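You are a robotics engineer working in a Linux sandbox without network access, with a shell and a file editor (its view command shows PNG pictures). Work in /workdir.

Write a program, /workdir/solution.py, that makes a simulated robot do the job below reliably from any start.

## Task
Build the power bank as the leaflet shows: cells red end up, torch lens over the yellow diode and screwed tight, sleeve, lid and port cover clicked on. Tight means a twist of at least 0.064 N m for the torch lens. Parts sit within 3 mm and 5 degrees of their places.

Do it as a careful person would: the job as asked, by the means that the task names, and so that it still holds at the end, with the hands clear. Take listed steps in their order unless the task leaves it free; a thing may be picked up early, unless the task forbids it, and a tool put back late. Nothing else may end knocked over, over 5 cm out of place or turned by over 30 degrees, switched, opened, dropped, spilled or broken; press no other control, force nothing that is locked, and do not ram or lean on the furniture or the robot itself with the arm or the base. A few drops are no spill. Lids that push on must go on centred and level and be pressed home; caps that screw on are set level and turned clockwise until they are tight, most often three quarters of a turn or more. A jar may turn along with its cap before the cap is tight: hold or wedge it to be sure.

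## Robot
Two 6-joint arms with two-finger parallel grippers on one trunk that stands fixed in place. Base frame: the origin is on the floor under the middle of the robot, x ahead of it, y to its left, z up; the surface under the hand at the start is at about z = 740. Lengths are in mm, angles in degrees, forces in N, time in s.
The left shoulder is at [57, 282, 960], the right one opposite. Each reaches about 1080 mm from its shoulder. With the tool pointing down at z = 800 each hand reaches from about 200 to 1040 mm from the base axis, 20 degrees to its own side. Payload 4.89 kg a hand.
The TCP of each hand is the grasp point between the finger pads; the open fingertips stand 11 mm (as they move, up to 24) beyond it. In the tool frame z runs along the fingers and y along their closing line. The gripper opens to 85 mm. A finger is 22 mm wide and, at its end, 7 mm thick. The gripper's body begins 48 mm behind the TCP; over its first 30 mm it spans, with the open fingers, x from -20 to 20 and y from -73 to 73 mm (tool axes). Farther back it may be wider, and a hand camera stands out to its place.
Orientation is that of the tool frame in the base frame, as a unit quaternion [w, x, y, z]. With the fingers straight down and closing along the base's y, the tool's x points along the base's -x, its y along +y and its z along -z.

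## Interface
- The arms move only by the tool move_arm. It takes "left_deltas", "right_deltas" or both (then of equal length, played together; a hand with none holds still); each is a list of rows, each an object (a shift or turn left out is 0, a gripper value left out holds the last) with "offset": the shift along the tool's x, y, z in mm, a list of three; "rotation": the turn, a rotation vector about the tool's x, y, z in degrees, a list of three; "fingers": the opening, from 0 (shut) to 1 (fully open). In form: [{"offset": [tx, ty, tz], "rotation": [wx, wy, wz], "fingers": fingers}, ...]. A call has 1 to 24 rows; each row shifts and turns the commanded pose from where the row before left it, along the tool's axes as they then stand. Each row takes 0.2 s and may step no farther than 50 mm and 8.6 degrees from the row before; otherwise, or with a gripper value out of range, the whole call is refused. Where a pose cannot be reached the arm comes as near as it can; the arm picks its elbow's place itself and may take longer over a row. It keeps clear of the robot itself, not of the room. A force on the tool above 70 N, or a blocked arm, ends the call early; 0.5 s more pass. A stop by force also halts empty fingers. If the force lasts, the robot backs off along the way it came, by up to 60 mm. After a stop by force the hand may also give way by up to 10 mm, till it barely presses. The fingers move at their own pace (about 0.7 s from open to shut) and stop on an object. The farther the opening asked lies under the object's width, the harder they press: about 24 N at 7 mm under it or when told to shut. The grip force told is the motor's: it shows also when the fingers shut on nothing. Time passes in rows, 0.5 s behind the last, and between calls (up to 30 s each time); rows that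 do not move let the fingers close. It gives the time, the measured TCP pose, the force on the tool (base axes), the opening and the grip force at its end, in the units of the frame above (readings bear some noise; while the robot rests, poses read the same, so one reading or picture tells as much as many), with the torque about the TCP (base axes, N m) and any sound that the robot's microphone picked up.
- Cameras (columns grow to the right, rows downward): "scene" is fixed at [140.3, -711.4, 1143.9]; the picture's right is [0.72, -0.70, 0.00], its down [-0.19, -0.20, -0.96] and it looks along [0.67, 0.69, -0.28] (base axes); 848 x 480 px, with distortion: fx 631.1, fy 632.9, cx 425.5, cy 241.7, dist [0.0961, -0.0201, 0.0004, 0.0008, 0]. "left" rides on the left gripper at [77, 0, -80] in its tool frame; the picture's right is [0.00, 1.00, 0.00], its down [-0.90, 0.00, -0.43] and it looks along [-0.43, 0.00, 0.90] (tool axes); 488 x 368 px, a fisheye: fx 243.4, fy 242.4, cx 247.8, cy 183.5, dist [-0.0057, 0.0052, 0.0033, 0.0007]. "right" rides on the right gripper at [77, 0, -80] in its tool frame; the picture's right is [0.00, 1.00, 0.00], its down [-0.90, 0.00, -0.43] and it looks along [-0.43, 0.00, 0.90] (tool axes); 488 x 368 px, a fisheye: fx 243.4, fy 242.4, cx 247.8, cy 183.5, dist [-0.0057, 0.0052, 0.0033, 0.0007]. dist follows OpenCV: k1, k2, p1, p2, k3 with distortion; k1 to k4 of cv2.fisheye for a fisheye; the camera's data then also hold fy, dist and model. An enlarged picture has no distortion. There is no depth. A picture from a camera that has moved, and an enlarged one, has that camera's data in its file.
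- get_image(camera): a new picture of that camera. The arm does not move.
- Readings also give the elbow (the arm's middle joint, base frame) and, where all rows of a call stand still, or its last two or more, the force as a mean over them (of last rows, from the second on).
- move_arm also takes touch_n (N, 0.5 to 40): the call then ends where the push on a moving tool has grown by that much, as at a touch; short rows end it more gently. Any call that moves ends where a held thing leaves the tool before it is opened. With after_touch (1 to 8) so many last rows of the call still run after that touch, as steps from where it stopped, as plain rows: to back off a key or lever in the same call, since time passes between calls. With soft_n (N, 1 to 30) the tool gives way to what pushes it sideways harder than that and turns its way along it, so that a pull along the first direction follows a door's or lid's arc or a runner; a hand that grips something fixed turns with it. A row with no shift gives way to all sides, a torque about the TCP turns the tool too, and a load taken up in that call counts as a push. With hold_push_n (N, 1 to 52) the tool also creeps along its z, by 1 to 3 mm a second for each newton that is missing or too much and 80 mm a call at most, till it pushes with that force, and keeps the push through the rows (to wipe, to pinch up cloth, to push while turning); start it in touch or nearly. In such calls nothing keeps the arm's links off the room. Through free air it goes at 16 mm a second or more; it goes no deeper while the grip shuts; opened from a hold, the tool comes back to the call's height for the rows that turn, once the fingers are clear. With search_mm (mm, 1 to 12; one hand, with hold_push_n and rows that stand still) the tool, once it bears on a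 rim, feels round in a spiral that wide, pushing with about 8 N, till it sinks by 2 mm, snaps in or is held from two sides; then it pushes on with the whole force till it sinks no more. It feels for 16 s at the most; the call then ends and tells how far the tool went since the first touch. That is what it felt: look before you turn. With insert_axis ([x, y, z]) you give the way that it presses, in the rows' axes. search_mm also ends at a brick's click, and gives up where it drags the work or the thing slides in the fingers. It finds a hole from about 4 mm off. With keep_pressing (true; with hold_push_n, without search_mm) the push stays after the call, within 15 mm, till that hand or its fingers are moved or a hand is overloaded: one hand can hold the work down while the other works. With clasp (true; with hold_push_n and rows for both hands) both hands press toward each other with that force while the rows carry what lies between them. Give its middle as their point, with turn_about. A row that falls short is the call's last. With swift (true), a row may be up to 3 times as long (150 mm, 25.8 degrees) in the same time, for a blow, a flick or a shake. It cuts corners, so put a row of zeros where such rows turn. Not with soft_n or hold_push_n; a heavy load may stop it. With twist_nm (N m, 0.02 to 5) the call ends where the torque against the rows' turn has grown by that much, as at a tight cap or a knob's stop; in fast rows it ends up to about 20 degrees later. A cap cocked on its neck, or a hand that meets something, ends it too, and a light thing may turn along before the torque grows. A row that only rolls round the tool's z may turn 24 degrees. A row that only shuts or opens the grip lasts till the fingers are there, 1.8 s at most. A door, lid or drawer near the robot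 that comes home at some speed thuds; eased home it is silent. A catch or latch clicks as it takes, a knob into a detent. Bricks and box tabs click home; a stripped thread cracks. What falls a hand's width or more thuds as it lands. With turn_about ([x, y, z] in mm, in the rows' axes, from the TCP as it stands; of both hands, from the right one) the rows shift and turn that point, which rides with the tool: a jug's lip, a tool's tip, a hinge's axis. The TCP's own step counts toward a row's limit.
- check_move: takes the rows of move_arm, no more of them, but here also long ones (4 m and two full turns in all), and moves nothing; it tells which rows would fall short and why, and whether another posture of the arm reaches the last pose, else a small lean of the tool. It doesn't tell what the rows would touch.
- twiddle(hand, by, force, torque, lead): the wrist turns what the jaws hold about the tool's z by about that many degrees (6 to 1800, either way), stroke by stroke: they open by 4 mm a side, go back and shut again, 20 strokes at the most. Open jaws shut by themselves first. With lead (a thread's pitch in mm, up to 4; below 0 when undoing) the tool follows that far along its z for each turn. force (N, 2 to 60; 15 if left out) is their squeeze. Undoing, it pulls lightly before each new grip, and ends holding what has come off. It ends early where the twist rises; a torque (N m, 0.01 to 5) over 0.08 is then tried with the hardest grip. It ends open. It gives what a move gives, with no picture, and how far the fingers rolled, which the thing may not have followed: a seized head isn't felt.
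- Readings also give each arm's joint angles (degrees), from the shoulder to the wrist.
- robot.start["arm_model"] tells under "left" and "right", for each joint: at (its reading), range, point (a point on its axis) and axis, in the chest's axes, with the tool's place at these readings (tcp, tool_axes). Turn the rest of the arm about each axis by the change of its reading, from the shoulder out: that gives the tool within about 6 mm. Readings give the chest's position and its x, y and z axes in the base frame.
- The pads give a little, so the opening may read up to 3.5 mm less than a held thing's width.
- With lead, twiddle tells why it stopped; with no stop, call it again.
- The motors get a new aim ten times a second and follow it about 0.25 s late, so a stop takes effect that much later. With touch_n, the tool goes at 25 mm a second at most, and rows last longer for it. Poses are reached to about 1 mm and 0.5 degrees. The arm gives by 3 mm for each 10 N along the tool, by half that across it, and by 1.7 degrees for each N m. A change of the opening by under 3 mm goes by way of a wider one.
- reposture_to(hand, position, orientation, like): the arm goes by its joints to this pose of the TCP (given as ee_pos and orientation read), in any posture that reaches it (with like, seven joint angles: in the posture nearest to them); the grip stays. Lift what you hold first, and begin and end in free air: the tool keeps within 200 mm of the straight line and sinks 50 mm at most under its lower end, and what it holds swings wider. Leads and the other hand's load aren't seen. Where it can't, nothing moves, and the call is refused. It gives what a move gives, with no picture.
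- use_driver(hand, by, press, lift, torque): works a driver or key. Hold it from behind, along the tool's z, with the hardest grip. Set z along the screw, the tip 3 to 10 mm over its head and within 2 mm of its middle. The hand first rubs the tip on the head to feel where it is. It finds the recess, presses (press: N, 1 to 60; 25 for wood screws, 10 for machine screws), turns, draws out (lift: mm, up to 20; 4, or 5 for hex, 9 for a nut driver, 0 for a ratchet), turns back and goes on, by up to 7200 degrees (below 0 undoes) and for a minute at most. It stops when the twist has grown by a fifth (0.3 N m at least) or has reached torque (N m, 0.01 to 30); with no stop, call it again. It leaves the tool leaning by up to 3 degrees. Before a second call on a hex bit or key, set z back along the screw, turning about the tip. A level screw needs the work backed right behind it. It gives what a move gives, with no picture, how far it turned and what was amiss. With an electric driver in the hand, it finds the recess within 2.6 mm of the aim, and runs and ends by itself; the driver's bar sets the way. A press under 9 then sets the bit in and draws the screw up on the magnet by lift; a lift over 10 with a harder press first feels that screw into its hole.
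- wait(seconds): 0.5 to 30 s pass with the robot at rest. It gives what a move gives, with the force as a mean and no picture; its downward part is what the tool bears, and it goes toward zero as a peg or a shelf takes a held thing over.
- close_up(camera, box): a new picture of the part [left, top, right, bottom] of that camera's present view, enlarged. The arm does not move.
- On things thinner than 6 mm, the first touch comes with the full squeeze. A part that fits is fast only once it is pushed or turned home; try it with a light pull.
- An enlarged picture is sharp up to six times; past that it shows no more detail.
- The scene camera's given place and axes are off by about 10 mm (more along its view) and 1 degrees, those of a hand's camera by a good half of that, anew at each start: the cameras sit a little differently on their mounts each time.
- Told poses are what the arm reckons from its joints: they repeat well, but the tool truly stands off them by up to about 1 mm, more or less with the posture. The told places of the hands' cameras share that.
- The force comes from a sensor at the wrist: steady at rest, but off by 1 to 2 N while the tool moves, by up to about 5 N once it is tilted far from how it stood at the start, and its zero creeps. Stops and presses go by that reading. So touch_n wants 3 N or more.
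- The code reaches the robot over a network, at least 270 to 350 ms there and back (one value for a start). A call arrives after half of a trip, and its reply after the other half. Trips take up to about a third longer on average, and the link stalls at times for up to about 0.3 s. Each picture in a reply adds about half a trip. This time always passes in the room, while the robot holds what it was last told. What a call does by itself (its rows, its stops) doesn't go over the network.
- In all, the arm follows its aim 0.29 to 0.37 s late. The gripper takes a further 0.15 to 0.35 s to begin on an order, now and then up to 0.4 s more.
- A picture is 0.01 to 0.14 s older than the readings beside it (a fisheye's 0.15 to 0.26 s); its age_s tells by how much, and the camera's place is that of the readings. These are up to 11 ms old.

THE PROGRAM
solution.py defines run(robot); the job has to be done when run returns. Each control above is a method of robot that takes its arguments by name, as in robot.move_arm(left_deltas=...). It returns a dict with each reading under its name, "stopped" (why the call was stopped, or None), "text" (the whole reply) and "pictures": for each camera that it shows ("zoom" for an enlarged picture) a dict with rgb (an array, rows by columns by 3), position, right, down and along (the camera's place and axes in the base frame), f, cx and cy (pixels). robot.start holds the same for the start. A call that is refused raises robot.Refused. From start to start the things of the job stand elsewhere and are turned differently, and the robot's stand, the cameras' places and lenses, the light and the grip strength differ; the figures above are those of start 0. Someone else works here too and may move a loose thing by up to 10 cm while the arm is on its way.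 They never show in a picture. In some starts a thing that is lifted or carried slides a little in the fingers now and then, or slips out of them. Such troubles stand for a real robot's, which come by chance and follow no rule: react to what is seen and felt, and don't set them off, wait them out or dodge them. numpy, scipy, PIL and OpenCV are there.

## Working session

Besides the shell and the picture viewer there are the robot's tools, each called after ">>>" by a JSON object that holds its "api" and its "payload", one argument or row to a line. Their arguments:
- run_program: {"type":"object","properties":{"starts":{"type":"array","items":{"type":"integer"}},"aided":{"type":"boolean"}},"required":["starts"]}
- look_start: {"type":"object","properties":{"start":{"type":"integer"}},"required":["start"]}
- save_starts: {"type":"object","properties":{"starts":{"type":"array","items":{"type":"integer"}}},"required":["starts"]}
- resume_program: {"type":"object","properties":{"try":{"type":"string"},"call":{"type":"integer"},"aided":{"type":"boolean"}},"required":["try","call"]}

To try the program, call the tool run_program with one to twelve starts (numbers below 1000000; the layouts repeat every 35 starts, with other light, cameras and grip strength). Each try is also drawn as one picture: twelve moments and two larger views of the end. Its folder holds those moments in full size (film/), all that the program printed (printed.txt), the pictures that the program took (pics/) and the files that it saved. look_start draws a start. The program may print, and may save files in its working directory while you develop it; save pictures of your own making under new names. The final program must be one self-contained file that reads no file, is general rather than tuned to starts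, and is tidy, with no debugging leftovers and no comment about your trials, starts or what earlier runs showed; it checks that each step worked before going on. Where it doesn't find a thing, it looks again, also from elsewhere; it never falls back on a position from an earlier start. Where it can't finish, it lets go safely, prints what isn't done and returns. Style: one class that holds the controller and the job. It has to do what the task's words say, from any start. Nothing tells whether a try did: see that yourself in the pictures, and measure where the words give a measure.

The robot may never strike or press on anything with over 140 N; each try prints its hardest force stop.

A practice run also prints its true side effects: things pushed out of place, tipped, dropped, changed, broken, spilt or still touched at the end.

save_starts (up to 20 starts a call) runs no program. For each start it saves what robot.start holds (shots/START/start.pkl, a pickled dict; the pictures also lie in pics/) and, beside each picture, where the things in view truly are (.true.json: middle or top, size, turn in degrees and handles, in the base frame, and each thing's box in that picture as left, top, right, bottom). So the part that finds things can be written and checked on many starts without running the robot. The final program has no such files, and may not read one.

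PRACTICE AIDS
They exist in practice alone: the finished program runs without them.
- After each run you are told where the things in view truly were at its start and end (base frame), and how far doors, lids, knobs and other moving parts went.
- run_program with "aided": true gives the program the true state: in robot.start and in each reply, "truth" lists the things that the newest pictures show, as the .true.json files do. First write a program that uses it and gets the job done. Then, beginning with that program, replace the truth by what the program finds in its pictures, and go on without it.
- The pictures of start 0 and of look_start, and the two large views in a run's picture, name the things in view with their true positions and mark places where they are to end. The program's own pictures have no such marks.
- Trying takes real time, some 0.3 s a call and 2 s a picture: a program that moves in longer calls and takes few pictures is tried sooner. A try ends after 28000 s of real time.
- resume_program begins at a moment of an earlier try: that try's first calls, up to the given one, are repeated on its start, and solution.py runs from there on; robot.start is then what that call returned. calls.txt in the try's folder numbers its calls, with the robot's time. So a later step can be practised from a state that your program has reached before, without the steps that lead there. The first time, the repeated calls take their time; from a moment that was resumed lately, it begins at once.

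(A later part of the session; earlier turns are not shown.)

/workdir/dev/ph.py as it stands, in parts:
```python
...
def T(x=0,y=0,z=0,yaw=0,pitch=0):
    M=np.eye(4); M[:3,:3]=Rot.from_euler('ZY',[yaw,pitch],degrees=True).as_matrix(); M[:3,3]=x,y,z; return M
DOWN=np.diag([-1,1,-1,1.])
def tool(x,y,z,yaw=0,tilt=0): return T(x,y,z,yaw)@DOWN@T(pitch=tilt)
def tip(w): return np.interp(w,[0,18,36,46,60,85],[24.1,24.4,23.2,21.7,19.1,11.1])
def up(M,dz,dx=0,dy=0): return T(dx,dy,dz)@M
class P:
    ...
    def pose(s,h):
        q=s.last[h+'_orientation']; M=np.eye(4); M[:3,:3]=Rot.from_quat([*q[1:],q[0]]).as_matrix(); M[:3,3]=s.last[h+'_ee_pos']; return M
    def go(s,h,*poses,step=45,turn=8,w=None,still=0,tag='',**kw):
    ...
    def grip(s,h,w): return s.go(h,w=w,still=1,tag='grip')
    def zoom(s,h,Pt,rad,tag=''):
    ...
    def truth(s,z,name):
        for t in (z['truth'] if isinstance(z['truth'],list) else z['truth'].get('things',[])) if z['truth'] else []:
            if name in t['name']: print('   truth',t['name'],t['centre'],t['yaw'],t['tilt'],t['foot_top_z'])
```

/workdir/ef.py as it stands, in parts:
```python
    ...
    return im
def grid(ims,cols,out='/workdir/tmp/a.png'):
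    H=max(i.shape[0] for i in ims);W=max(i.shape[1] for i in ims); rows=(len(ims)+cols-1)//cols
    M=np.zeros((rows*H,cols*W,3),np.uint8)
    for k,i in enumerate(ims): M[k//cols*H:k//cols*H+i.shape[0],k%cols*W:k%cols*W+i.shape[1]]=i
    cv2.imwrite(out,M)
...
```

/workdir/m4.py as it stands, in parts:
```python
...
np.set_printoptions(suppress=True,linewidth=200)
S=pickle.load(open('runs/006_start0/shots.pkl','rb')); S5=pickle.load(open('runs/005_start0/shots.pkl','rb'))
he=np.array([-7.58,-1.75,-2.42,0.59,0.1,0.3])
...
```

```bash
cd /workdir; cut -c1-190 runs/008_start0/printed.txt | head -16; tail -5 runs/008_start0/calls.txt; cat > dev/sh.py <<'E'
import sys,pickle,cv2,numpy as np
sys.path.insert(0,'/workdir')
from ef import grid
S=pickle.load(open(sys.argv[1]+'/shots.pkl','rb')); cols=int(sys.argv[2]); sz=int(sys.argv[3]); pat=sys.argv[4:]
ims=[]
for i,z in enumerate(S):
    if pat and not any(p==str(i) or (not p.isdigit() and p in z['tag']) for p in pat): continue
    k=sz/max(z['rgb'].shape[:2]); im=cv2.resize(z['rgb'][...,::-1],None,fx=k,fy=k,interpolation=cv2.INTER_AREA); cv2.putText(im,f"{i} {z['tag']}",(3,14),0,.5,(0,255,255),1); ims.append(im)
grid(ims,cols)
E
python dev/sh.py runs/008_start0 5 330
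```

```text
 t2.1 l want [ 500.  450. 1000.] at [500.3, 450.0, 1000.2] F [0.2, 0.0, -0.1] T [0.01, 0.03, 0.0] w 85.1 g 0.0  
 t5.5 r want [ 760.  -200.   845.6] at [760.0, -199.8, 845.4] F [0.1, -0.4, -0.5] T [0.06, 0.0, -0.01] w 62.4 g 0.0  
 t7.6 r want [ 760.  -200.   775.6] at [760.2, -199.8, 776.0] F [-0.2, -0.1, -0.3] T [0.03, -0.02, 0.0] w 62.4 g 0.0  
grip t10.7 r want None at [760.0, -199.8, 775.7] F [-0.4, -0.3, 0.2] T [0.03, -0.05, -0.01] w 42.9 g 23.7  
 t12.1 r want [ 760.  -200.   825.6] at [759.9, -199.7, 825.5] F [0.2, 0.0, -0.5] T [0.02, 0.02, -0.02] w 42.9 g 23.4  
   truth minus plate [759.0, -200.0, 807.0] -90.0 0 [806.0, 808.0]
 t14.9 r want [865.2 -44.9 790.2] at [864.5, -45.0, 790.4] F [-1.1, -0.5, -0.6] T [0.06, -0.16, -0.01] w 42.9 g 23.9  
touch t18.3 r want [865.2 -44.9 780.2] at [864.6, -44.4, 780.4] F [0.0, -0.8, 0.1] T [0.1, 0.0, 0.0] w 42.9 g 23.8  
 t19.5 r want [865.  -44.8 781.2] at [864.8, -44.5, 781.3] F [-0.5, 0.2, -0.2] T [-0.04, -0.08, 0.0] w 42.9 g 23.5  
grip t21.6 r want None at [864.8, -44.4, 781.4] F [-0.5, 0.4, -0.4] T [-0.06, -0.07, -0.01] w 51.8 g 0.0  
 t23.8 r want [865.2 -44.9 854.2] at [864.6, -45.0, 854.2] F [0.2, -0.1, -0.9] T [0.02, 0.05, -0.01] w 70.1 g 0.2  
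   truth minus plate [865.0, -45.0, 753.0] -90.0 0 [752.0, 754.0]
 t27.0 r want [ 755.  -356.   865.7] at [754.7, -356.9, 866.1] F [-0.3, -0.3, -0.8] T [0.04, -0.03, -0.01] w 70.1 g 0.2  
 t29.0 r want [ 755.  -356.   785.7] at [755.3, -356.4, 785.8] F [-0.8, -0.4, -0.1] T [0.05, -0.1, 0.0] w 62.1 g 0.1  
grip t32.1 r want None at [755.3, -356.3, 785.9] F [-0.7, -0.3, -0.9] T [0.03, -0.1, -0.01] w 45.4 g 23.0  
 t33.5 r want [ 755.  -356.   835.7] at [754.8, -355.9, 835.6] F [-0.5, -0.3, -0.5] T [0.03, -0.05, -0.04] w 45.4 g 23.9  
26 43.2 s move_arm
27 44.5 s move_arm
28 46.2 s move_arm
29 47.7 s move_arm
30 48.0 s close_up
```

View /workdir/tmp/a.png

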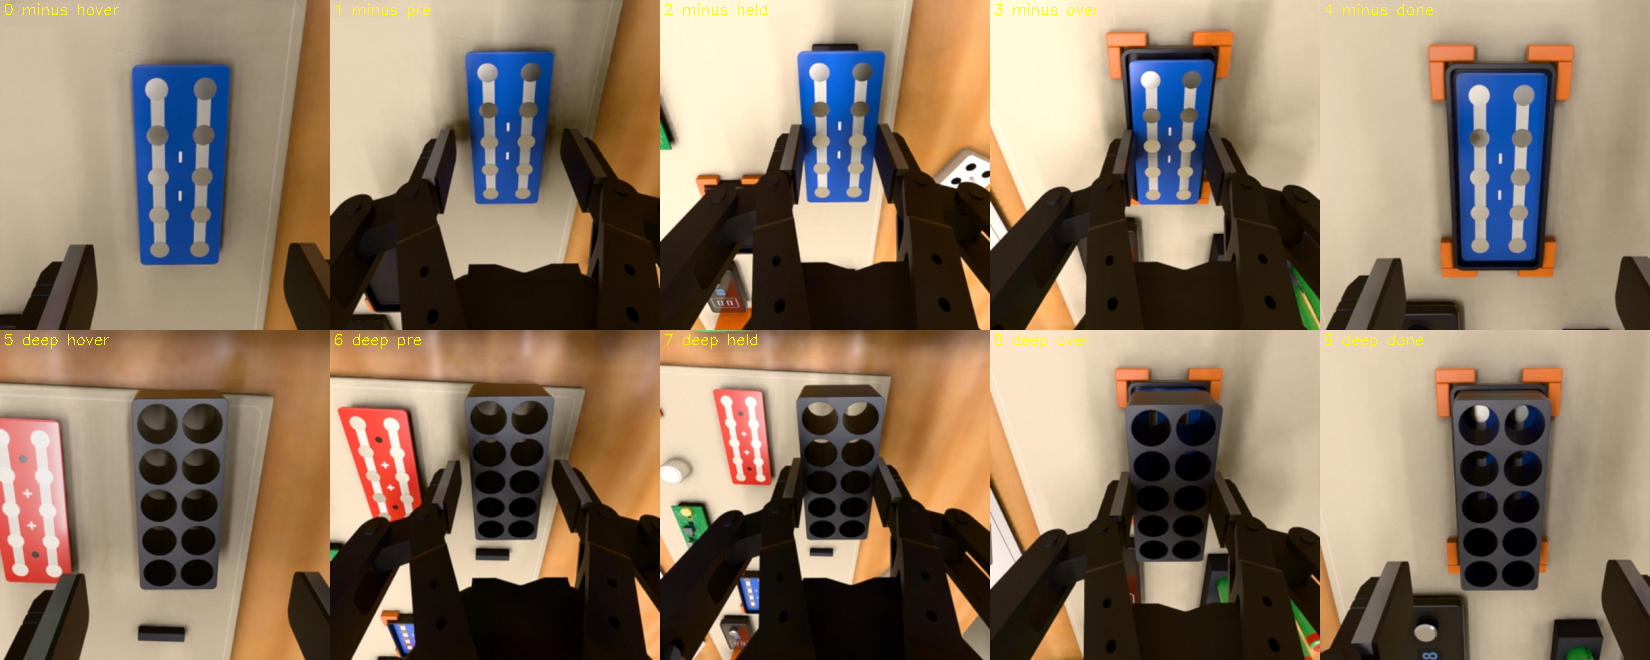

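```bash
cd /workdir; cat > solution.py <<'E'
import sys; sys.path.insert(0,'/workdir/dev')
from ph import *
def run(robot):
    s=P(robot); h='left'
    J=np.array([865,-45.])
    s.go('right',tool(600,-300,1000))
    cells=[(x,y) for x in (805,745) for y in (87,129,171,213,255)]
    holes=[J+(x,y) for y in (-42.8,-21.4,0,21.4,42.8) for x in (10.7,-10.7)]
    offs=[(0,0),(0,0),(1,0),(0,1),(0,-1.5),(-1.5,0),(2,0),(0,2.5),(0,0),(0,0)]
    for i,(c,q,o) in enumerate(zip(cells,holes,offs)):
        tilt=-16 if i<8 else -8
        def at(p,top,yaw): return T(*p,top-11,yaw)@DOWN@T(pitch=tilt)@T(z=-19)
        G=at(c,813,-10)
        s.go(h,up(s.aim[h],max(0,900-s.aim[h][2,3])),up(G,70),w=36)
        if i in(0,5): s.zoom(h,[*c,813],50,'cell hover')
        s.go(h,G)
        if i in(0,5): s.zoom(h,[*c,800],45,'cell pre')
        s.grip(h,0); s.go(h,up(G,85))
        z=s.zoom(h,[*c,785+85],45,'cell held')
        Q=at(q+o,784+65,-30)
        s.go(h,up(Q,48)); s.go(h,up(Q,3))
        if i in(0,4,9): s.zoom(h,[*q,800],70,'cell over')
        r=s.go(h,up(Q,-12),step=1.5,touch_n=3,tag=f'touch {o}')
        if r['stopped'] and s.aim[h][2,3]>Q[2,3]-9:
            ax=s.aim[h][:3,:3].T@[0,0,-1]
            try:
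                r=s.go(h,still=2,hold_push_n=4,search_mm=4,insert_axis=ax.tolist(),tag='search'); print(r['text'][-400:])
            except robot.Refused as e: print(e)
            s.zoom(h,[*q,800],70,'cell searched')
        s.grip(h,28); s.go(h,up(s.aim[h],50))
        if i in(0,4,7,9): z=s.zoom(h,[*J,810],70,'cell done')
    s.truth(z,'cell')
E
```

```text
(no output)
```

>>> {"api": "resume_program", "payload": {
  "try": "008_start0",
  "call": 29,
  "aided": true
}}

```text
start 0: the program ran to its end; ended at 280 s after 116 calls; force stops 0; side effects: none; picture: runs/009_start0/film.png
truly, at the start (base frame, mm): minus plate middle [760.0, -200.0, 757.0], turned -90.0 degrees; deep cell holder middle [755.0, -356.0, 763.0], turned -87.0 degrees; battery cell middle [745.0, 255.0, 780.0], turned -90.0 degrees; battery cell middle [745.0, 213.0, 780.0], turned -43.0 degrees; battery cell middle [745.0, 171.0, 780.0], turned 4.0 degrees; battery cell middle [745.0, 129.0, 780.0], turned 51.0 degrees; battery cell middle [745.0, 87.0, 780.0], turned 98.0 degrees; battery cell middle [805.0, 255.0, 780.0], turned 145.0 degrees; battery cell middle [805.0, 213.0, 780.0], turned -168.0 degrees; battery cell middle [805.0, 171.0, 780.0], turned -121.0 degrees; battery cell middle [805.0, 129.0, 780.0], turned -74.0 degrees; battery cell middle [805.0, 87.0, 780.0], turned -27.0 degrees; shallow cell holder middle [634.0, -77.0, 750.0], turned 63.0 degrees; plus plate middle [842.0, -340.0, 757.0], turned -90.0 degrees; circuit board middle [925.0, -200.0, 760.0], turned -90.0 degrees; case sleeve middle [915.0, 240.0, 785.0], turned -90.0 degrees
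truly, at the end (base frame, mm): minus plate middle [864.0, -45.0, 753.0], turned -90.0 degrees; deep cell holder middle [865.0, -46.0, 769.0], turned -90.0 degrees; battery cell middle [854.0, -3.0, 786.0], turned -108.0 degrees; battery cell middle [875.0, -2.0, 786.0], turned -63.0 degrees; battery cell middle [854.0, -24.0, 786.0], turned -19.0 degrees; battery cell middle [875.0, -24.0, 786.0], turned 35.0 degrees; battery cell middle [854.0, -46.0, 786.0], turned 79.0 degrees; battery cell middle [876.0, -46.0, 786.0], turned 126.0 degrees; battery cell middle [854.0, -67.0, 786.0], turned 170.0 degrees; battery cell middle [876.0, -67.0, 786.0], turned -138.0 degrees; battery cell middle [854.0, -89.0, 786.0], turned -79.0 degrees; battery cell middle [876.0, -88.0, 786.0], turned -34.0 degrees; shallow cell holder middle [634.0, -77.0, 750.0], turned 63.0 degrees; plus plate middle [842.0, -340.0, 757.0], turned -90.0 degrees; circuit board middle [925.0, -200.0, 760.0], turned -90.0 degrees; case sleeve middle [915.0, 240.0, 785.0], turned -90.0 degrees
 213.4, 906.1] F [-0.1, 0.4, -0.5] T [-0.04, -0.03, -0.02] w 17.9 g 23.6  
 t253.6 l want [873.4  -0.9 904.8] at [873.5, -1.5, 904.0] F [-0.4, 0.1, -0.6] T [-0.03, -0.07, 0.01] w 17.9 g 23.5  
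 t254.9 l want [873.4  -0.9 859.8] at [874.0, -0.7, 859.9] F [-0.1, 0.3, -0.5] T [-0.07, -0.05, 0.0] w 17.9 g 23.6  
touch (0, 0) t258.1 l want [873.4  -0.9 844.8] at [873.3, -0.7, 844.5] F [0.1, -0.7, 0.0] T [-0.02, 0.04, 0.0] w 17.9 g 23.2  
grip t259.8 l want None at [873.5, -0.8, 844.4] F [0.1, -0.2, 0.1] T [0.01, 0.0, 0.01] w 28.2 g 0.0  
 t261.2 l want [873.4  -0.8 894.6] at [873.7, -0.8, 894.5] F [0.1, -0.3, -0.1] T [0.03, 0.02, -0.02] w 28.2 g 0.1  
 t263.9 l want [742.4 255.5 890.8] at [742.1, 255.6, 890.9] F [0.2, 0.1, -0.2] T [-0.01, 0.01, -0.01] w 35.8 g 0.0  
 t265.4 l want [742.4 255.5 820.8] at [742.3, 255.5, 821.3] F [0.4, -0.1, 0.3] T [0.0, 0.04, 0.0] w 35.8 g 0.1  
grip t267.1 l want None at [742.4, 255.2, 821.1] F [0.2, 0.3, 0.6] T [0.03, -0.04, 0.0] w 17.9 g 24.0  
 t268.5 l want [742.4 255.5 905.8] at [742.4, 255.1, 905.6] F [0.4, 0.0, -1.2] T [0.0, 0.04, -0.02] w 17.9 g 24.0  
 t271.5 l want [852.   -0.9 904.8] at [851.9, -0.7, 903.9] F [0.1, 0.2, -0.5] T [-0.04, 0.02, -0.02] w 17.9 g 23.7  
 t272.8 l want [852.   -0.9 859.8] at [851.5, -0.9, 859.8] F [0.1, 0.1, -0.5] T [-0.02, 0.0, -0.01] w 17.9 g 23.8  
touch (0, 0) t276.4 l want [852.   -0.9 844.8] at [851.9, -0.7, 844.8] F [-0.3, 0.0, 0.2] T [-0.02, -0.03, 0.01] w 17.9 g 24.1  
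grip t278.0 l want None at [851.9, -0.8, 844.9] F [-0.3, -0.2, 0.3] T [0.02, -0.04, 0.02] w 28.2 g 0.0  
 t279.5 l want [852.   -0.8 894.8] at [852.0, -0.6, 895.0] F [0.2, 0.1, -0.4] T [-0.02, 0.02, -0.02] w 28.2 g 0.1  
   truth deep cell holder [865.0, -46.0, 769.0] -90.0 0 [754.0, 784.0]
   truth battery cell [854.0, -3.0, 786.0] -108.0 0 [754.0, 819.0]
   truth battery cell [875.0, -2.0, 786.0] -63.0 0 [754.0, 819.0]
   truth battery cell [854.0, -24.0, 786.0] -19.0 0 [754.0, 819.0]
   truth battery cell [875.0, -24.0, 786.0] 35.0 0 [754.0, 819.0]
   truth battery cell [854.0, -46.0, 786.0] 79.0 0 [754.0, 819.0]
   truth battery cell [876.0, -46.0, 786.0] 126.0 0 [754.0, 819.0]
   truth battery cell [854.0, -67.0, 786.0] 170.0 0 [754.0, 819.0]
   truth battery cell [876.0, -67.0, 786.0] -138.0 0 [754.0, 819.0]
   truth battery cell [854.0, -89.0, 786.0] -79.0 0 [754.0, 819.0]
   truth battery cell [876.0, -88.0, 786.0] -34.0 0 [754.0, 819.0]
   truth shallow cell holder [634.0, -77.0, 750.0] 63.0 0 [740.0, 759.0]
```

```bash
cd /workdir; grep -E "^(touch|search|stopped)" runs/009_start0/printed.txt | cut -c1-330; tail -2 runs/009_start0/calls.txt; python dev/sh.py runs/009_start0 6 300 hover pre over done search 2 9
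```

```text
touch (0, 0) t72.9 l want [871.2 -85.2 844.3] at [870.9, -85.4, 844.7] F [0.5, 0.1, -0.1] T [-0.01, 0.09, 0.0] w 17.9 g 23.8  
touch (0, 0) t90.9 l want [849.8 -85.2 844.3] at [849.4, -85.5, 844.4] F [0.5, 0.5, -0.3] T [-0.06, 0.07, 0.0] w 18.2 g 24.0  
touch (1, 0) t108.5 l want [872.2 -63.8 844.3] at [871.7, -63.5, 845.2] F [0.0, 0.0, 0.2] T [0.01, 0.1, -0.01] w 18.2 g 23.5  
touch (0, 1) t126.2 l want [849.8 -62.8 844.3] at [849.9, -63.1, 844.2] F [0.6, 0.3, 0.1] T [-0.02, 0.1, -0.01] w 18.2 g 23.3  
touch (0, -1.5) t144.1 l want [871.2 -43.9 844.3] at [871.5, -43.2, 853.4] F [0.0, 0.7, -0.4] T [0.0, 0.09, -0.02] w 18.2 g 24.3 stopped in row 8 (left hand): the force on the tool changed by as much as was asked; the commanded pose now lies on the row's line, as far along as the tool got {'stopped in row 8 (left hand)': "the fo
search t163.5 l want None at [873.2, -45.8, 841.1] F [1.6, 3.4, 3.2] T [-0.01, -0.09, -0.04] w 18.2 g 23.7  {'the left tool went since the first touch': [1.9, -2.5, 0.0]}
touch (-1.5, 0) t183.3 l want [848.3 -42.4 844.3] at [848.8, -42.3, 843.9] F [0.3, -0.1, 0.1] T [0.0, 0.05, 0.0] w 17.9 g 24.4  
touch (2, 0) t201.2 l want [873.2 -21.  844.3] at [872.8, -20.6, 844.8] F [-1.2, 0.0, 0.5] T [-0.04, 0.09, 0.0] w 17.9 g 23.5  
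touch (0, 2.5) t218.1 l want [849.8 -18.5 844.3] at [849.4, -19.4, 852.6] F [0.7, -1.2, -1.0] T [-0.17, -0.02, -0.02] w 17.9 g 24.0 stopped in row 7 (left hand): the force on the tool changed by as much as was asked; the commanded pose now lies on the row's line, as far along as the tool got {'stopped in row 7 (left hand)': "the
search t238.8 l want None at [848.5, -23.2, 841.2] F [1.5, 0.6, 2.7] T [-0.04, -0.06, -0.01] w 17.9 g 24.0  {'the left tool went since the first touch': [-1.1, -4.0, 0.7]}
touch (0, 0) t258.1 l want [873.4  -0.9 844.8] at [873.3, -0.7, 844.5] F [0.1, -0.7, 0.0] T [-0.02, 0.04, 0.0] w 17.9 g 23.2  
touch (0, 0) t276.4 l want [852.   -0.9 844.8] at [851.9, -0.7, 844.8] F [-0.3, 0.0, 0.2] T [-0.02, -0.03, 0.01] w 17.9 g 24.1  
144 279.5 s move_arm
145 279.9 s close_up
```

View /workdir/tmp/a.png

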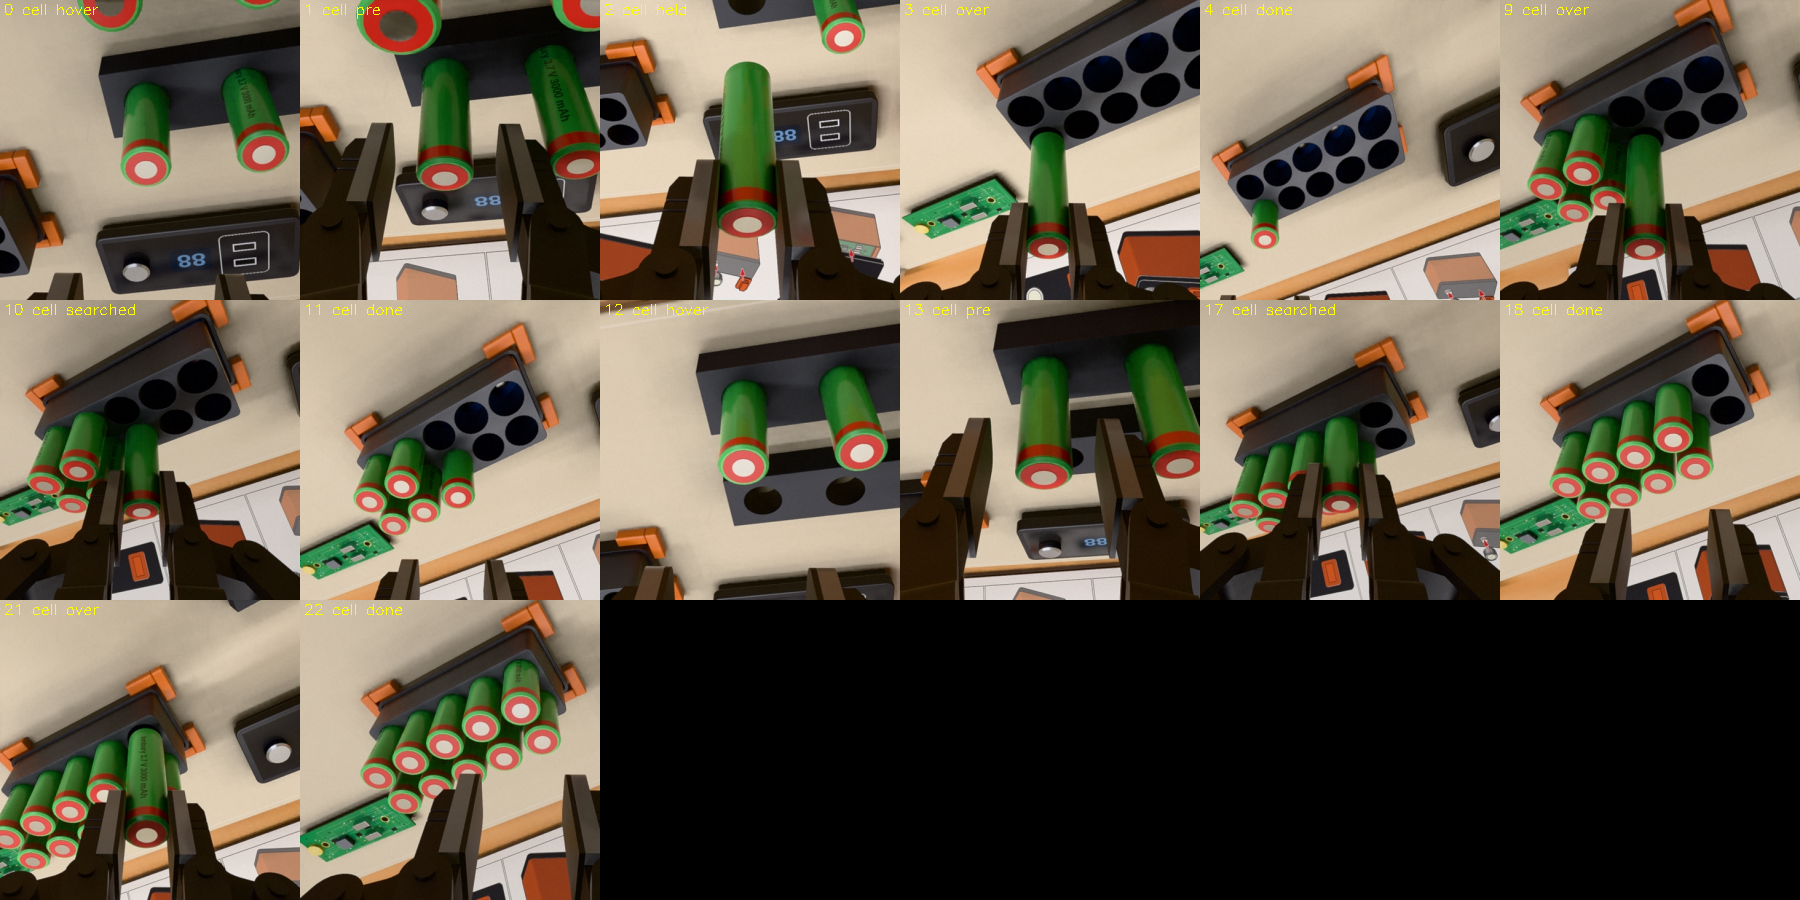

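```bash
cd /workdir; cat > solution.py <<'E'
import sys; sys.path.insert(0,'/workdir/dev')
from ph import *
def run(robot):
    s=P(robot); h='right'
    J=np.array([865,-45.3])
    s.go('left',up(s.aim['left'],60),tool(500,450,1000))
    def step(name,h,p,yaw,ztip,ztop,w,Jy,seat,lead,tilt=0,press=3,off=(0,0)):
        def at(p,z,yaw): return T(*p,z+4,yaw)@DOWN@T(pitch=tilt)@T(z=4-tip(w))
        G=at(p,ztip,yaw); dz=seat-ztop
        s.go(h,up(s.aim[h],max(0,920-s.aim[h][2,3])),up(G,920-G[2,3]),up(G,70),w=w+18); s.zoom(h,[*p,ztop],75,name+' hover')
        s.go(h,G); s.zoom(h,[*p,ztop],75,name+' pre')
        s.grip(h,0); s.go(h,up(G,dz+lead+25)); z=s.zoom(h,[*p,ztop+dz+lead+25],75,name+' held'); s.truth(z,name)
        Q=at(J+off,ztip+dz,Jy)
        s.go(h,up(Q,lead+25),up(Q,lead+3)); s.zoom(h,[*J,seat],75,name+' over')
        s.go(h,up(Q,lead-12),step=1,touch_n=3,tag='touch') 
        if not s.last['stopped']: s.go(h,up(Q,-6),step=3,touch_n=3,tag='touch')
        for i in range(press): s.go(h,up(s.aim[h],-2),still=2,tag='press')
        z=s.zoom(h,[*J,seat],75,name+' in'); s.truth(z,name)
        s.go(h,up(s.aim[h],s.pose(h)[2,3]-s.aim[h][2,3]))
        s.grip(h,w+12); s.go(h,up(Q,70),w=70); z=s.zoom(h,[*J,seat],75,name+' done'); s.truth(z,name)
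    step('shallow',h,(634,-77),63,743,752,46,90,821,10,press=1)
    step('plus',h,(842,-340),90,753.5,758,43,90,823,8,press=1)
    step('board',h,(925,-200),90,753.5,757.6,36,90,824.6,6,press=1)
    s.go('right',up(s.aim['right'],60),tool(600,-300,1000))
    step('sleeve','left',(915,240),-90,800,822,52,-90,834,72,tilt=-12,press=6)
E
```

```text
(no output)
```

>>> {"api": "resume_program", "payload": {
  "try": "009_start0",
  "call": 144,
  "aided": true
}}

```text
start 0: the program ran to its end; ended at 401 s after 72 calls; force stops 0; side effects: none; picture: runs/010_start0/film.png
truly, at the start (base frame, mm): minus plate middle [760.0, -200.0, 757.0], turned -90.0 degrees; deep cell holder middle [755.0, -356.0, 763.0], turned -87.0 degrees; battery cell middle [745.0, 255.0, 780.0], turned -90.0 degrees; battery cell middle [745.0, 213.0, 780.0], turned -43.0 degrees; battery cell middle [745.0, 171.0, 780.0], turned 4.0 degrees; battery cell middle [745.0, 129.0, 780.0], turned 51.0 degrees; battery cell middle [745.0, 87.0, 780.0], turned 98.0 degrees; battery cell middle [805.0, 255.0, 780.0], turned 145.0 degrees; battery cell middle [805.0, 213.0, 780.0], turned -168.0 degrees; battery cell middle [805.0, 171.0, 780.0], turned -121.0 degrees; battery cell middle [805.0, 129.0, 780.0], turned -74.0 degrees; battery cell middle [805.0, 87.0, 780.0], turned -27.0 degrees; shallow cell holder middle [634.0, -77.0, 750.0], turned 63.0 degrees; plus plate middle [842.0, -340.0, 757.0], turned -90.0 degrees; circuit board middle [925.0, -200.0, 760.0], turned -90.0 degrees; case sleeve middle [915.0, 240.0, 785.0], turned -90.0 degrees
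truly, at the end (base frame, mm): deep cell holder middle [865.0, -45.0, 769.0], turned -90.0 degrees; battery cell middle [876.0, -2.0, 786.0], turned -63.0 degrees; battery cell middle [854.0, -23.0, 786.0], turned -19.0 degrees; battery cell middle [876.0, -24.0, 786.0], turned 35.0 degrees; battery cell middle [855.0, -45.0, 786.0], turned 79.0 degrees; battery cell middle [855.0, -88.0, 786.0], turned -79.0 degrees; battery cell middle [876.0, -88.0, 786.0], turned -34.0 degrees; shallow cell holder middle [865.0, -45.0, 819.0], turned 90.0 degrees; plus plate middle [865.0, -45.0, 822.0], turned -89.0 degrees; circuit board middle [866.0, -45.0, 826.0], turned -90.0 degrees; case sleeve middle [865.0, -45.0, 795.0], turned -90.0 degrees; top lid middle [915.0, 100.0, 758.0], turned -90.0 degrees; torch lens middle [925.0, -300.0, 755.0], turned -90.0 degrees; port cover middle [941.0, -370.0, 753.0], turned -74.0 degrees; bottom shell middle [865.0, -45.0, 753.0], turned -90.0 degrees; beige job board middle [845.0, -45.0, 772.0], turned -90.0 degrees
0.3] F [-0.7, -0.2, 0.4] T [0.04, -0.1, -0.04] w 70.1 g 0.0  
 t365.6 l want [915.  243.4 890.2] at [914.8, 242.4, 888.3] F [-0.4, -0.3, 0.8] T [0.06, -0.05, 0.01] w 70.4 g 0.2  
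 t367.6 l want [915.  243.4 820.2] at [915.3, 243.1, 818.9] F [-0.4, -0.3, 0.9] T [0.06, -0.05, 0.01] w 70.4 g 0.1  
grip t370.5 l want None at [915.1, 242.9, 819.1] F [-0.9, -0.5, 0.6] T [0.05, -0.11, 0.02] w 51.5 g 23.9  
 t372.2 l want [915.  243.4 929.2] at [914.1, 242.9, 929.0] F [-0.2, -0.6, -0.3] T [0.1, -0.01, -0.02] w 51.5 g 23.9  
   truth case sleeve [915.0, 240.0, 895.0] -90.0 0 [858.0, 932.0]
 t375.5 l want [865.  -41.9 907.2] at [864.9, -42.3, 905.7] F [0.0, -0.2, -0.1] T [0.02, -0.02, 0.0] w 51.5 g 24.0  
touch t380.0 l want [865.  -41.9 892.2] at [864.8, -42.3, 892.6] F [-0.4, -0.5, -0.1] T [0.07, -0.04, 0.01] w 51.5 g 24.1  
touch t385.8 l want [865.  -41.9 826.2] at [864.4, -42.3, 829.1] F [-1.4, -1.2, -1.0] T [0.08, 0.0, 0.01] w 51.5 g 24.2 stopped in row 23 (left hand): the force on the tool changed by as much as was asked; the commanded pose now lies on the row's line, as far along as the tool got {'heard': 'snap', 'stopped in row 23 (left hand)': "the force on the tool changed by as much as was asked; the commanded pose now lies on the row's line, as far along as the tool got"}
press t387.4 l want [865.  -41.9 827.1] at [864.4, -42.3, 829.1] F [-2.9, -2.0, 1.3] T [0.09, 0.07, 0.02] w 51.5 g 23.6  
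press t389.0 l want [864.8 -42.  825.7] at [864.4, -42.3, 829.1] F [-3.4, -2.0, 4.8] T [0.11, 0.06, 0.03] w 51.5 g 23.8  
press t390.7 l want [864.8 -42.  823.7] at [864.4, -42.2, 829.1] F [-4.0, -1.9, 7.9] T [0.12, 0.09, 0.04] w 51.5 g 23.8  
press t392.4 l want [864.8 -42.  821.7] at [864.5, -42.2, 829.1] F [-4.1, -2.0, 11.3] T [0.17, 0.19, 0.04] w 51.5 g 24.1  
press t394.0 l want [864.8 -42.  819.7] at [864.5, -42.2, 829.0] F [-4.4, -1.6, 14.4] T [0.12, 0.25, 0.03] w 51.5 g 23.5  
press t395.7 l want [864.8 -42.  817.7] at [864.5, -42.2, 829.0] F [-5.4, -1.7, 17.3] T [0.13, 0.28, 0.03] w 51.5 g 23.9  
   truth case sleeve [865.0, -45.0, 795.0] -90.0 0 [758.0, 832.0]
 t397.5 l want [864.8 -42.  829. ] at [864.6, -42.2, 829.0] F [-2.7, -2.1, -0.4] T [-0.03, 0.06, 0.02] w 51.5 g 24.0  
grip t399.1 l want None at [864.9, -42.0, 829.4] F [0.0, -0.7, 0.3] T [0.09, 0.0, 0.0] w 64.6 g 0.1  
 t400.6 l want [865.  -41.9 902.2] at [865.1, -41.4, 902.3] F [-0.2, -0.6, 0.2] T [0.07, -0.03, 0.0] w 70.1 g 0.0  
   truth case sleeve [865.0, -45.0, 795.0] -90.0 0 [758.0, 832.0]
```

```bash
cd /workdir; grep -E "^(touch|search|stopped|press|grip|   truth)" runs/010_start0/printed.txt | sed 's/stopped in row.*tool got/STOP/' | cut -c1-190 | head -34; tail -2 runs/010_start0/calls.txt; python dev/sh.py runs/010_start0 6 320; python - <<'E'
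import pickle
S=pickle.load(open('/workdir/runs/010_start0/shots.pkl','rb'))
seen={}
for z in S:
    for t in z['truth']: seen[t['name']]=t
for k,t in seen.items(): print(t)
E
```

```text
grip t291.9 r want None at [634.1, -76.8, 764.7] F [-0.3, -0.2, 0.0] T [0.03, -0.03, -0.03] w 45.4 g 23.6  
   truth shallow cell holder [634.0, -77.0, 854.0] 63.0 0 [844.0, 864.0]
touch t301.4 r want [865.  -45.3 831.7] at [865.1, -44.9, 834.7] F [-1.2, -0.5, 1.1] T [0.09, -0.18, -0.02] w 45.4 g 24.1 STOP"}
press t303.0 r want [865.  -45.3 832.7] at [865.2, -44.8, 834.6] F [-1.1, -0.4, 3.4] T [0.06, -0.1, -0.01] w 45.4 g 23.6  
   truth shallow cell holder [865.0, -45.0, 819.0] 90.0 0 [810.0, 829.0]
grip t306.4 r want None at [865.0, -44.7, 833.5] F [-0.5, -1.0, -0.5] T [0.13, -0.05, -0.02] w 57.9 g 0.0  
   truth shallow cell holder [865.0, -45.0, 819.0] 90.0 0 [810.0, 829.0]
grip t317.1 r want None at [842.2, -339.9, 775.7] F [-0.4, -0.4, -0.3] T [0.07, -0.07, -0.03] w 42.9 g 23.4  
   truth plus plate [842.0, -340.0, 855.0] -90.0 0 [854.0, 856.0]
touch t326.4 r want [865.  -45.3 836.6] at [865.1, -45.5, 842.5] F [-0.2, 0.3, 1.1] T [-0.02, -0.04, -0.03] w 42.9 g 24.0 STOP"}
press t328.0 r want [865.  -45.3 840.5] at [865.2, -45.5, 842.3] F [-0.1, 0.4, 3.1] T [-0.07, 0.01, -0.02] w 42.9 g 23.3  
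   truth plus plate [865.0, -45.0, 824.0] -90.0 0 [823.0, 825.0]
grip t331.4 r want None at [864.8, -45.4, 841.6] F [0.0, -0.2, -0.3] T [0.04, -0.01, -0.02] w 55.0 g 0.0  
   truth plus plate [865.0, -45.0, 822.0] -90.0 0 [821.0, 823.0]
grip t341.6 r want None at [924.8, -199.8, 776.5] F [-0.5, -0.4, 0.2] T [0.06, -0.08, -0.01] w 35.8 g 23.8  
   truth circuit board [925.0, -201.0, 858.0] -90.0 0 [854.0, 862.0]
touch t349.8 r want [865.  -45.3 837.7] at [865.9, -45.2, 845.6] F [-0.8, -0.2, 0.8] T [0.03, -0.1, -0.02] w 35.8 g 23.6 STOP"}
press t351.4 r want [865.1 -45.2 843.6] at [865.9, -45.2, 845.5] F [-1.2, -0.7, 3.4] T [0.06, -0.06, -0.03] w 35.8 g 23.3  
   truth circuit board [866.0, -45.0, 829.0] -90.0 0 [825.0, 833.0]
grip t355.0 r want None at [865.8, -45.3, 844.8] F [-0.6, -0.4, 0.2] T [0.06, -0.1, -0.03] w 48.0 g 0.1  
   truth circuit board [865.0, -45.0, 826.0] -90.0 0 [823.0, 830.0]
grip t370.5 l want None at [915.1, 242.9, 819.1] F [-0.9, -0.5, 0.6] T [0.05, -0.11, 0.02] w 51.5 g 23.9  
   truth case sleeve [915.0, 240.0, 895.0] -90.0 0 [858.0, 932.0]
touch t380.0 l want [865.  -41.9 892.2] at [864.8, -42.3, 892.6] F [-0.4, -0.5, -0.1] T [0.07, -0.04, 0.01] w 51.5 g 24.1  
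touch t385.8 l want [865.  -41.9 826.2] at [864.4, -42.3, 829.1] F [-1.4, -1.2, -1.0] T [0.08, 0.0, 0.01] w 51.5 g 24.2 STOP"}
press t387.4 l want [865.  -41.9 827.1] at [864.4, -42.3, 829.1] F [-2.9, -2.0, 1.3] T [0.09, 0.07, 0.02] w 51.5 g 23.6  
press t389.0 l want [864.8 -42.  825.7] at [864.4, -42.3, 829.1] F [-3.4, -2.0, 4.8] T [0.11, 0.06, 0.03] w 51.5 g 23.8  
press t390.7 l want [864.8 -42.  823.7] at [864.4, -42.2, 829.1] F [-4.0, -1.9, 7.9] T [0.12, 0.09, 0.04] w 51.5 g 23.8  
press t392.4 l want [864.8 -42.  821.7] at [864.5, -42.2, 829.1] F [-4.1, -2.0, 11.3] T [0.17, 0.19, 0.04] w 51.5 g 24.1  
press t394.0 l want [864.8 -42.  819.7] at [864.5, -42.2, 829.0] F [-4.4, -1.6, 14.4] T [0.12, 0.25, 0.03] w 51.5 g 23.5  
press t395.7 l want [864.8 -42.  817.7] at [864.5, -42.2, 829.0] F [-5.4, -1.7, 17.3] T [0.13, 0.28, 0.03] w 51.5 g 23.9  
   truth case sleeve [865.0, -45.0, 795.0] -90.0 0 [758.0, 832.0]
grip t399.1 l want None at [864.9, -42.0, 829.4] F [0.0, -0.7, 0.3] T [0.09, 0.0, 0.0] w 64.6 g 0.1  
   truth case sleeve [865.0, -45.0, 795.0] -90.0 0 [758.0, 832.0]
215 400.6 s move_arm
216 400.9 s close_up
{'name': 'minus plate', 'centre': [864.0, -44.0, 753.0], 'size': [107.0, 43.0, 2.0], 'yaw': -90.0, 'tilt': 0, 'foot_top_z': [752.0, 754.0]}
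{'name': 'deep cell holder', 'centre': [865.0, -45.0, 769.0], 'size': [110.0, 46.0, 30.0], 'yaw': -90.0, 'tilt': 0, 'foot_top_z': [754.0, 784.0]}
{'name': 'battery cell', 'centre': [876.0, -88.0, 786.0], 'size': [18.0, 18.0, 65.0], 'yaw': -34.0, 'tilt': 0, 'foot_top_z': [754.0, 819.0]}
{'name': 'shallow cell holder', 'centre': [865.0, -45.0, 819.0], 'size': [110.0, 46.0, 20.0], 'yaw': 90.0, 'tilt': 0, 'foot_top_z': [810.0, 829.0]}
{'name': 'plus plate', 'centre': [865.0, -45.0, 822.0], 'size': [107.0, 43.0, 2.0], 'yaw': -89.0, 'tilt': 0, 'foot_top_z': [821.0, 823.0]}
{'name': 'circuit board', 'centre': [866.0, -45.0, 826.0], 'size': [98.0, 36.0, 7.0], 'yaw': -90.0, 'tilt': 0, 'foot_top_z': [823.0, 830.0]}
{'name': 'case sleeve', 'centre': [865.0, -45.0, 795.0], 'size': [116.0, 52.0, 74.0], 'yaw': -90.0, 'tilt': 0, 'foot_top_z': [758.0, 832.0]}
```

View /workdir/tmp/a.png

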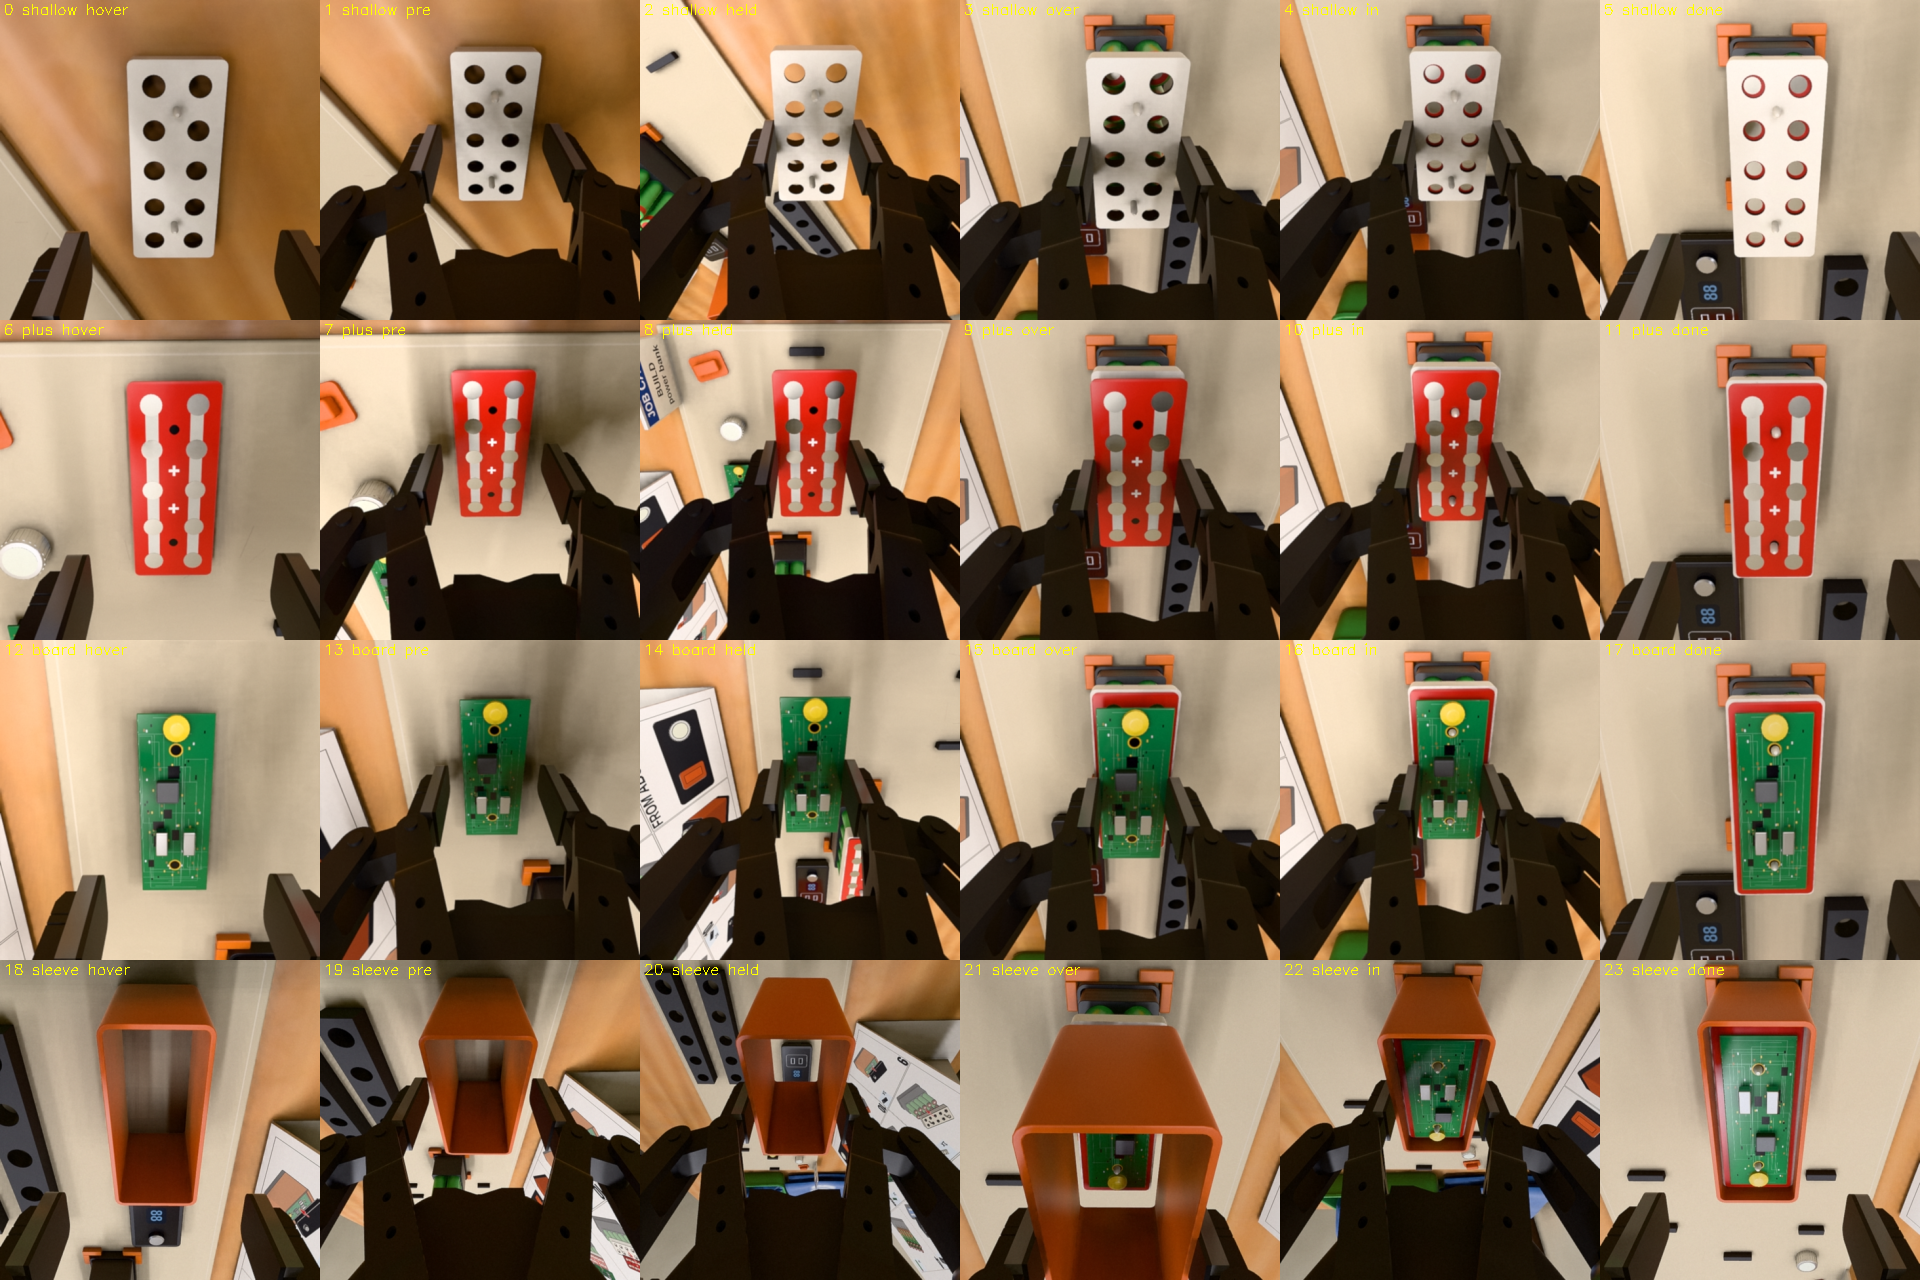

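```bash
cd /workdir; cat > solution.py <<'E'
import sys; sys.path.insert(0,'/workdir/dev')
from ph import *
def run(robot):
    s=P(robot)
    J=np.array([865,-45.])
    def step(name,h,p,yaw,ztip,ztop,w,Jy,seat,lead,tilt=0,press=3,off=(0,0),rad=75,rel=True):
        def at(p,z,yaw): return T(*p,z+4,yaw)@DOWN@T(pitch=tilt)@T(z=4-tip(w))
        G=at(p,ztip,yaw); dz=seat-ztop
        s.go(h,up(s.aim[h],max(0,920-s.aim[h][2,3])),up(G,920-G[2,3]),up(G,70),w=w+18); s.zoom(h,[*p,ztop],rad,name+' hover')
        s.go(h,G); s.zoom(h,[*p,ztop],rad,name+' pre')
        s.grip(h,0); s.go(h,up(G,dz+lead+25)); z=s.zoom(h,[*p,ztop+dz+lead+25],rad,name+' held'); s.truth(z,name)
        Q=at(J+off,ztip+dz,Jy)
        s.go(h,up(Q,lead+25),up(Q,lead+3)); s.zoom(h,[*(J+off),seat],rad+10,name+' over')
        s.go(h,up(Q,-8),step=1,touch_n=3,tag='touch') 
        for i in range(press): s.go(h,up(s.aim[h],-2),still=2,tag='press')
        z=s.zoom(h,[*(J+off),seat],rad,name+' in'); s.truth(z,name)
        s.go(h,up(s.aim[h],s.pose(h)[2,3]-s.aim[h][2,3]))
        if rel: s.grip(h,w+12); s.go(h,up(Q,70),w=70); z=s.zoom(h,[*J,seat],75,name+' done'); s.truth(z,name)
    step('lid','left',(915,100),-90,757,762,52,-90,840,7,tilt=-12,press=5)
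    s.go('left',up(s.aim['left'],40),tool(500,450,1000))
    step('cover','right',(941,-370),16,752.5,758,12,0,850,4,press=5,off=(0,26.6),rad=35)
    step('lens','right',(925,-300),0,751,762,25,0,854,8,press=1,off=(0,-38),rad=35,rel=False)
E
```

```text
(no output)
```

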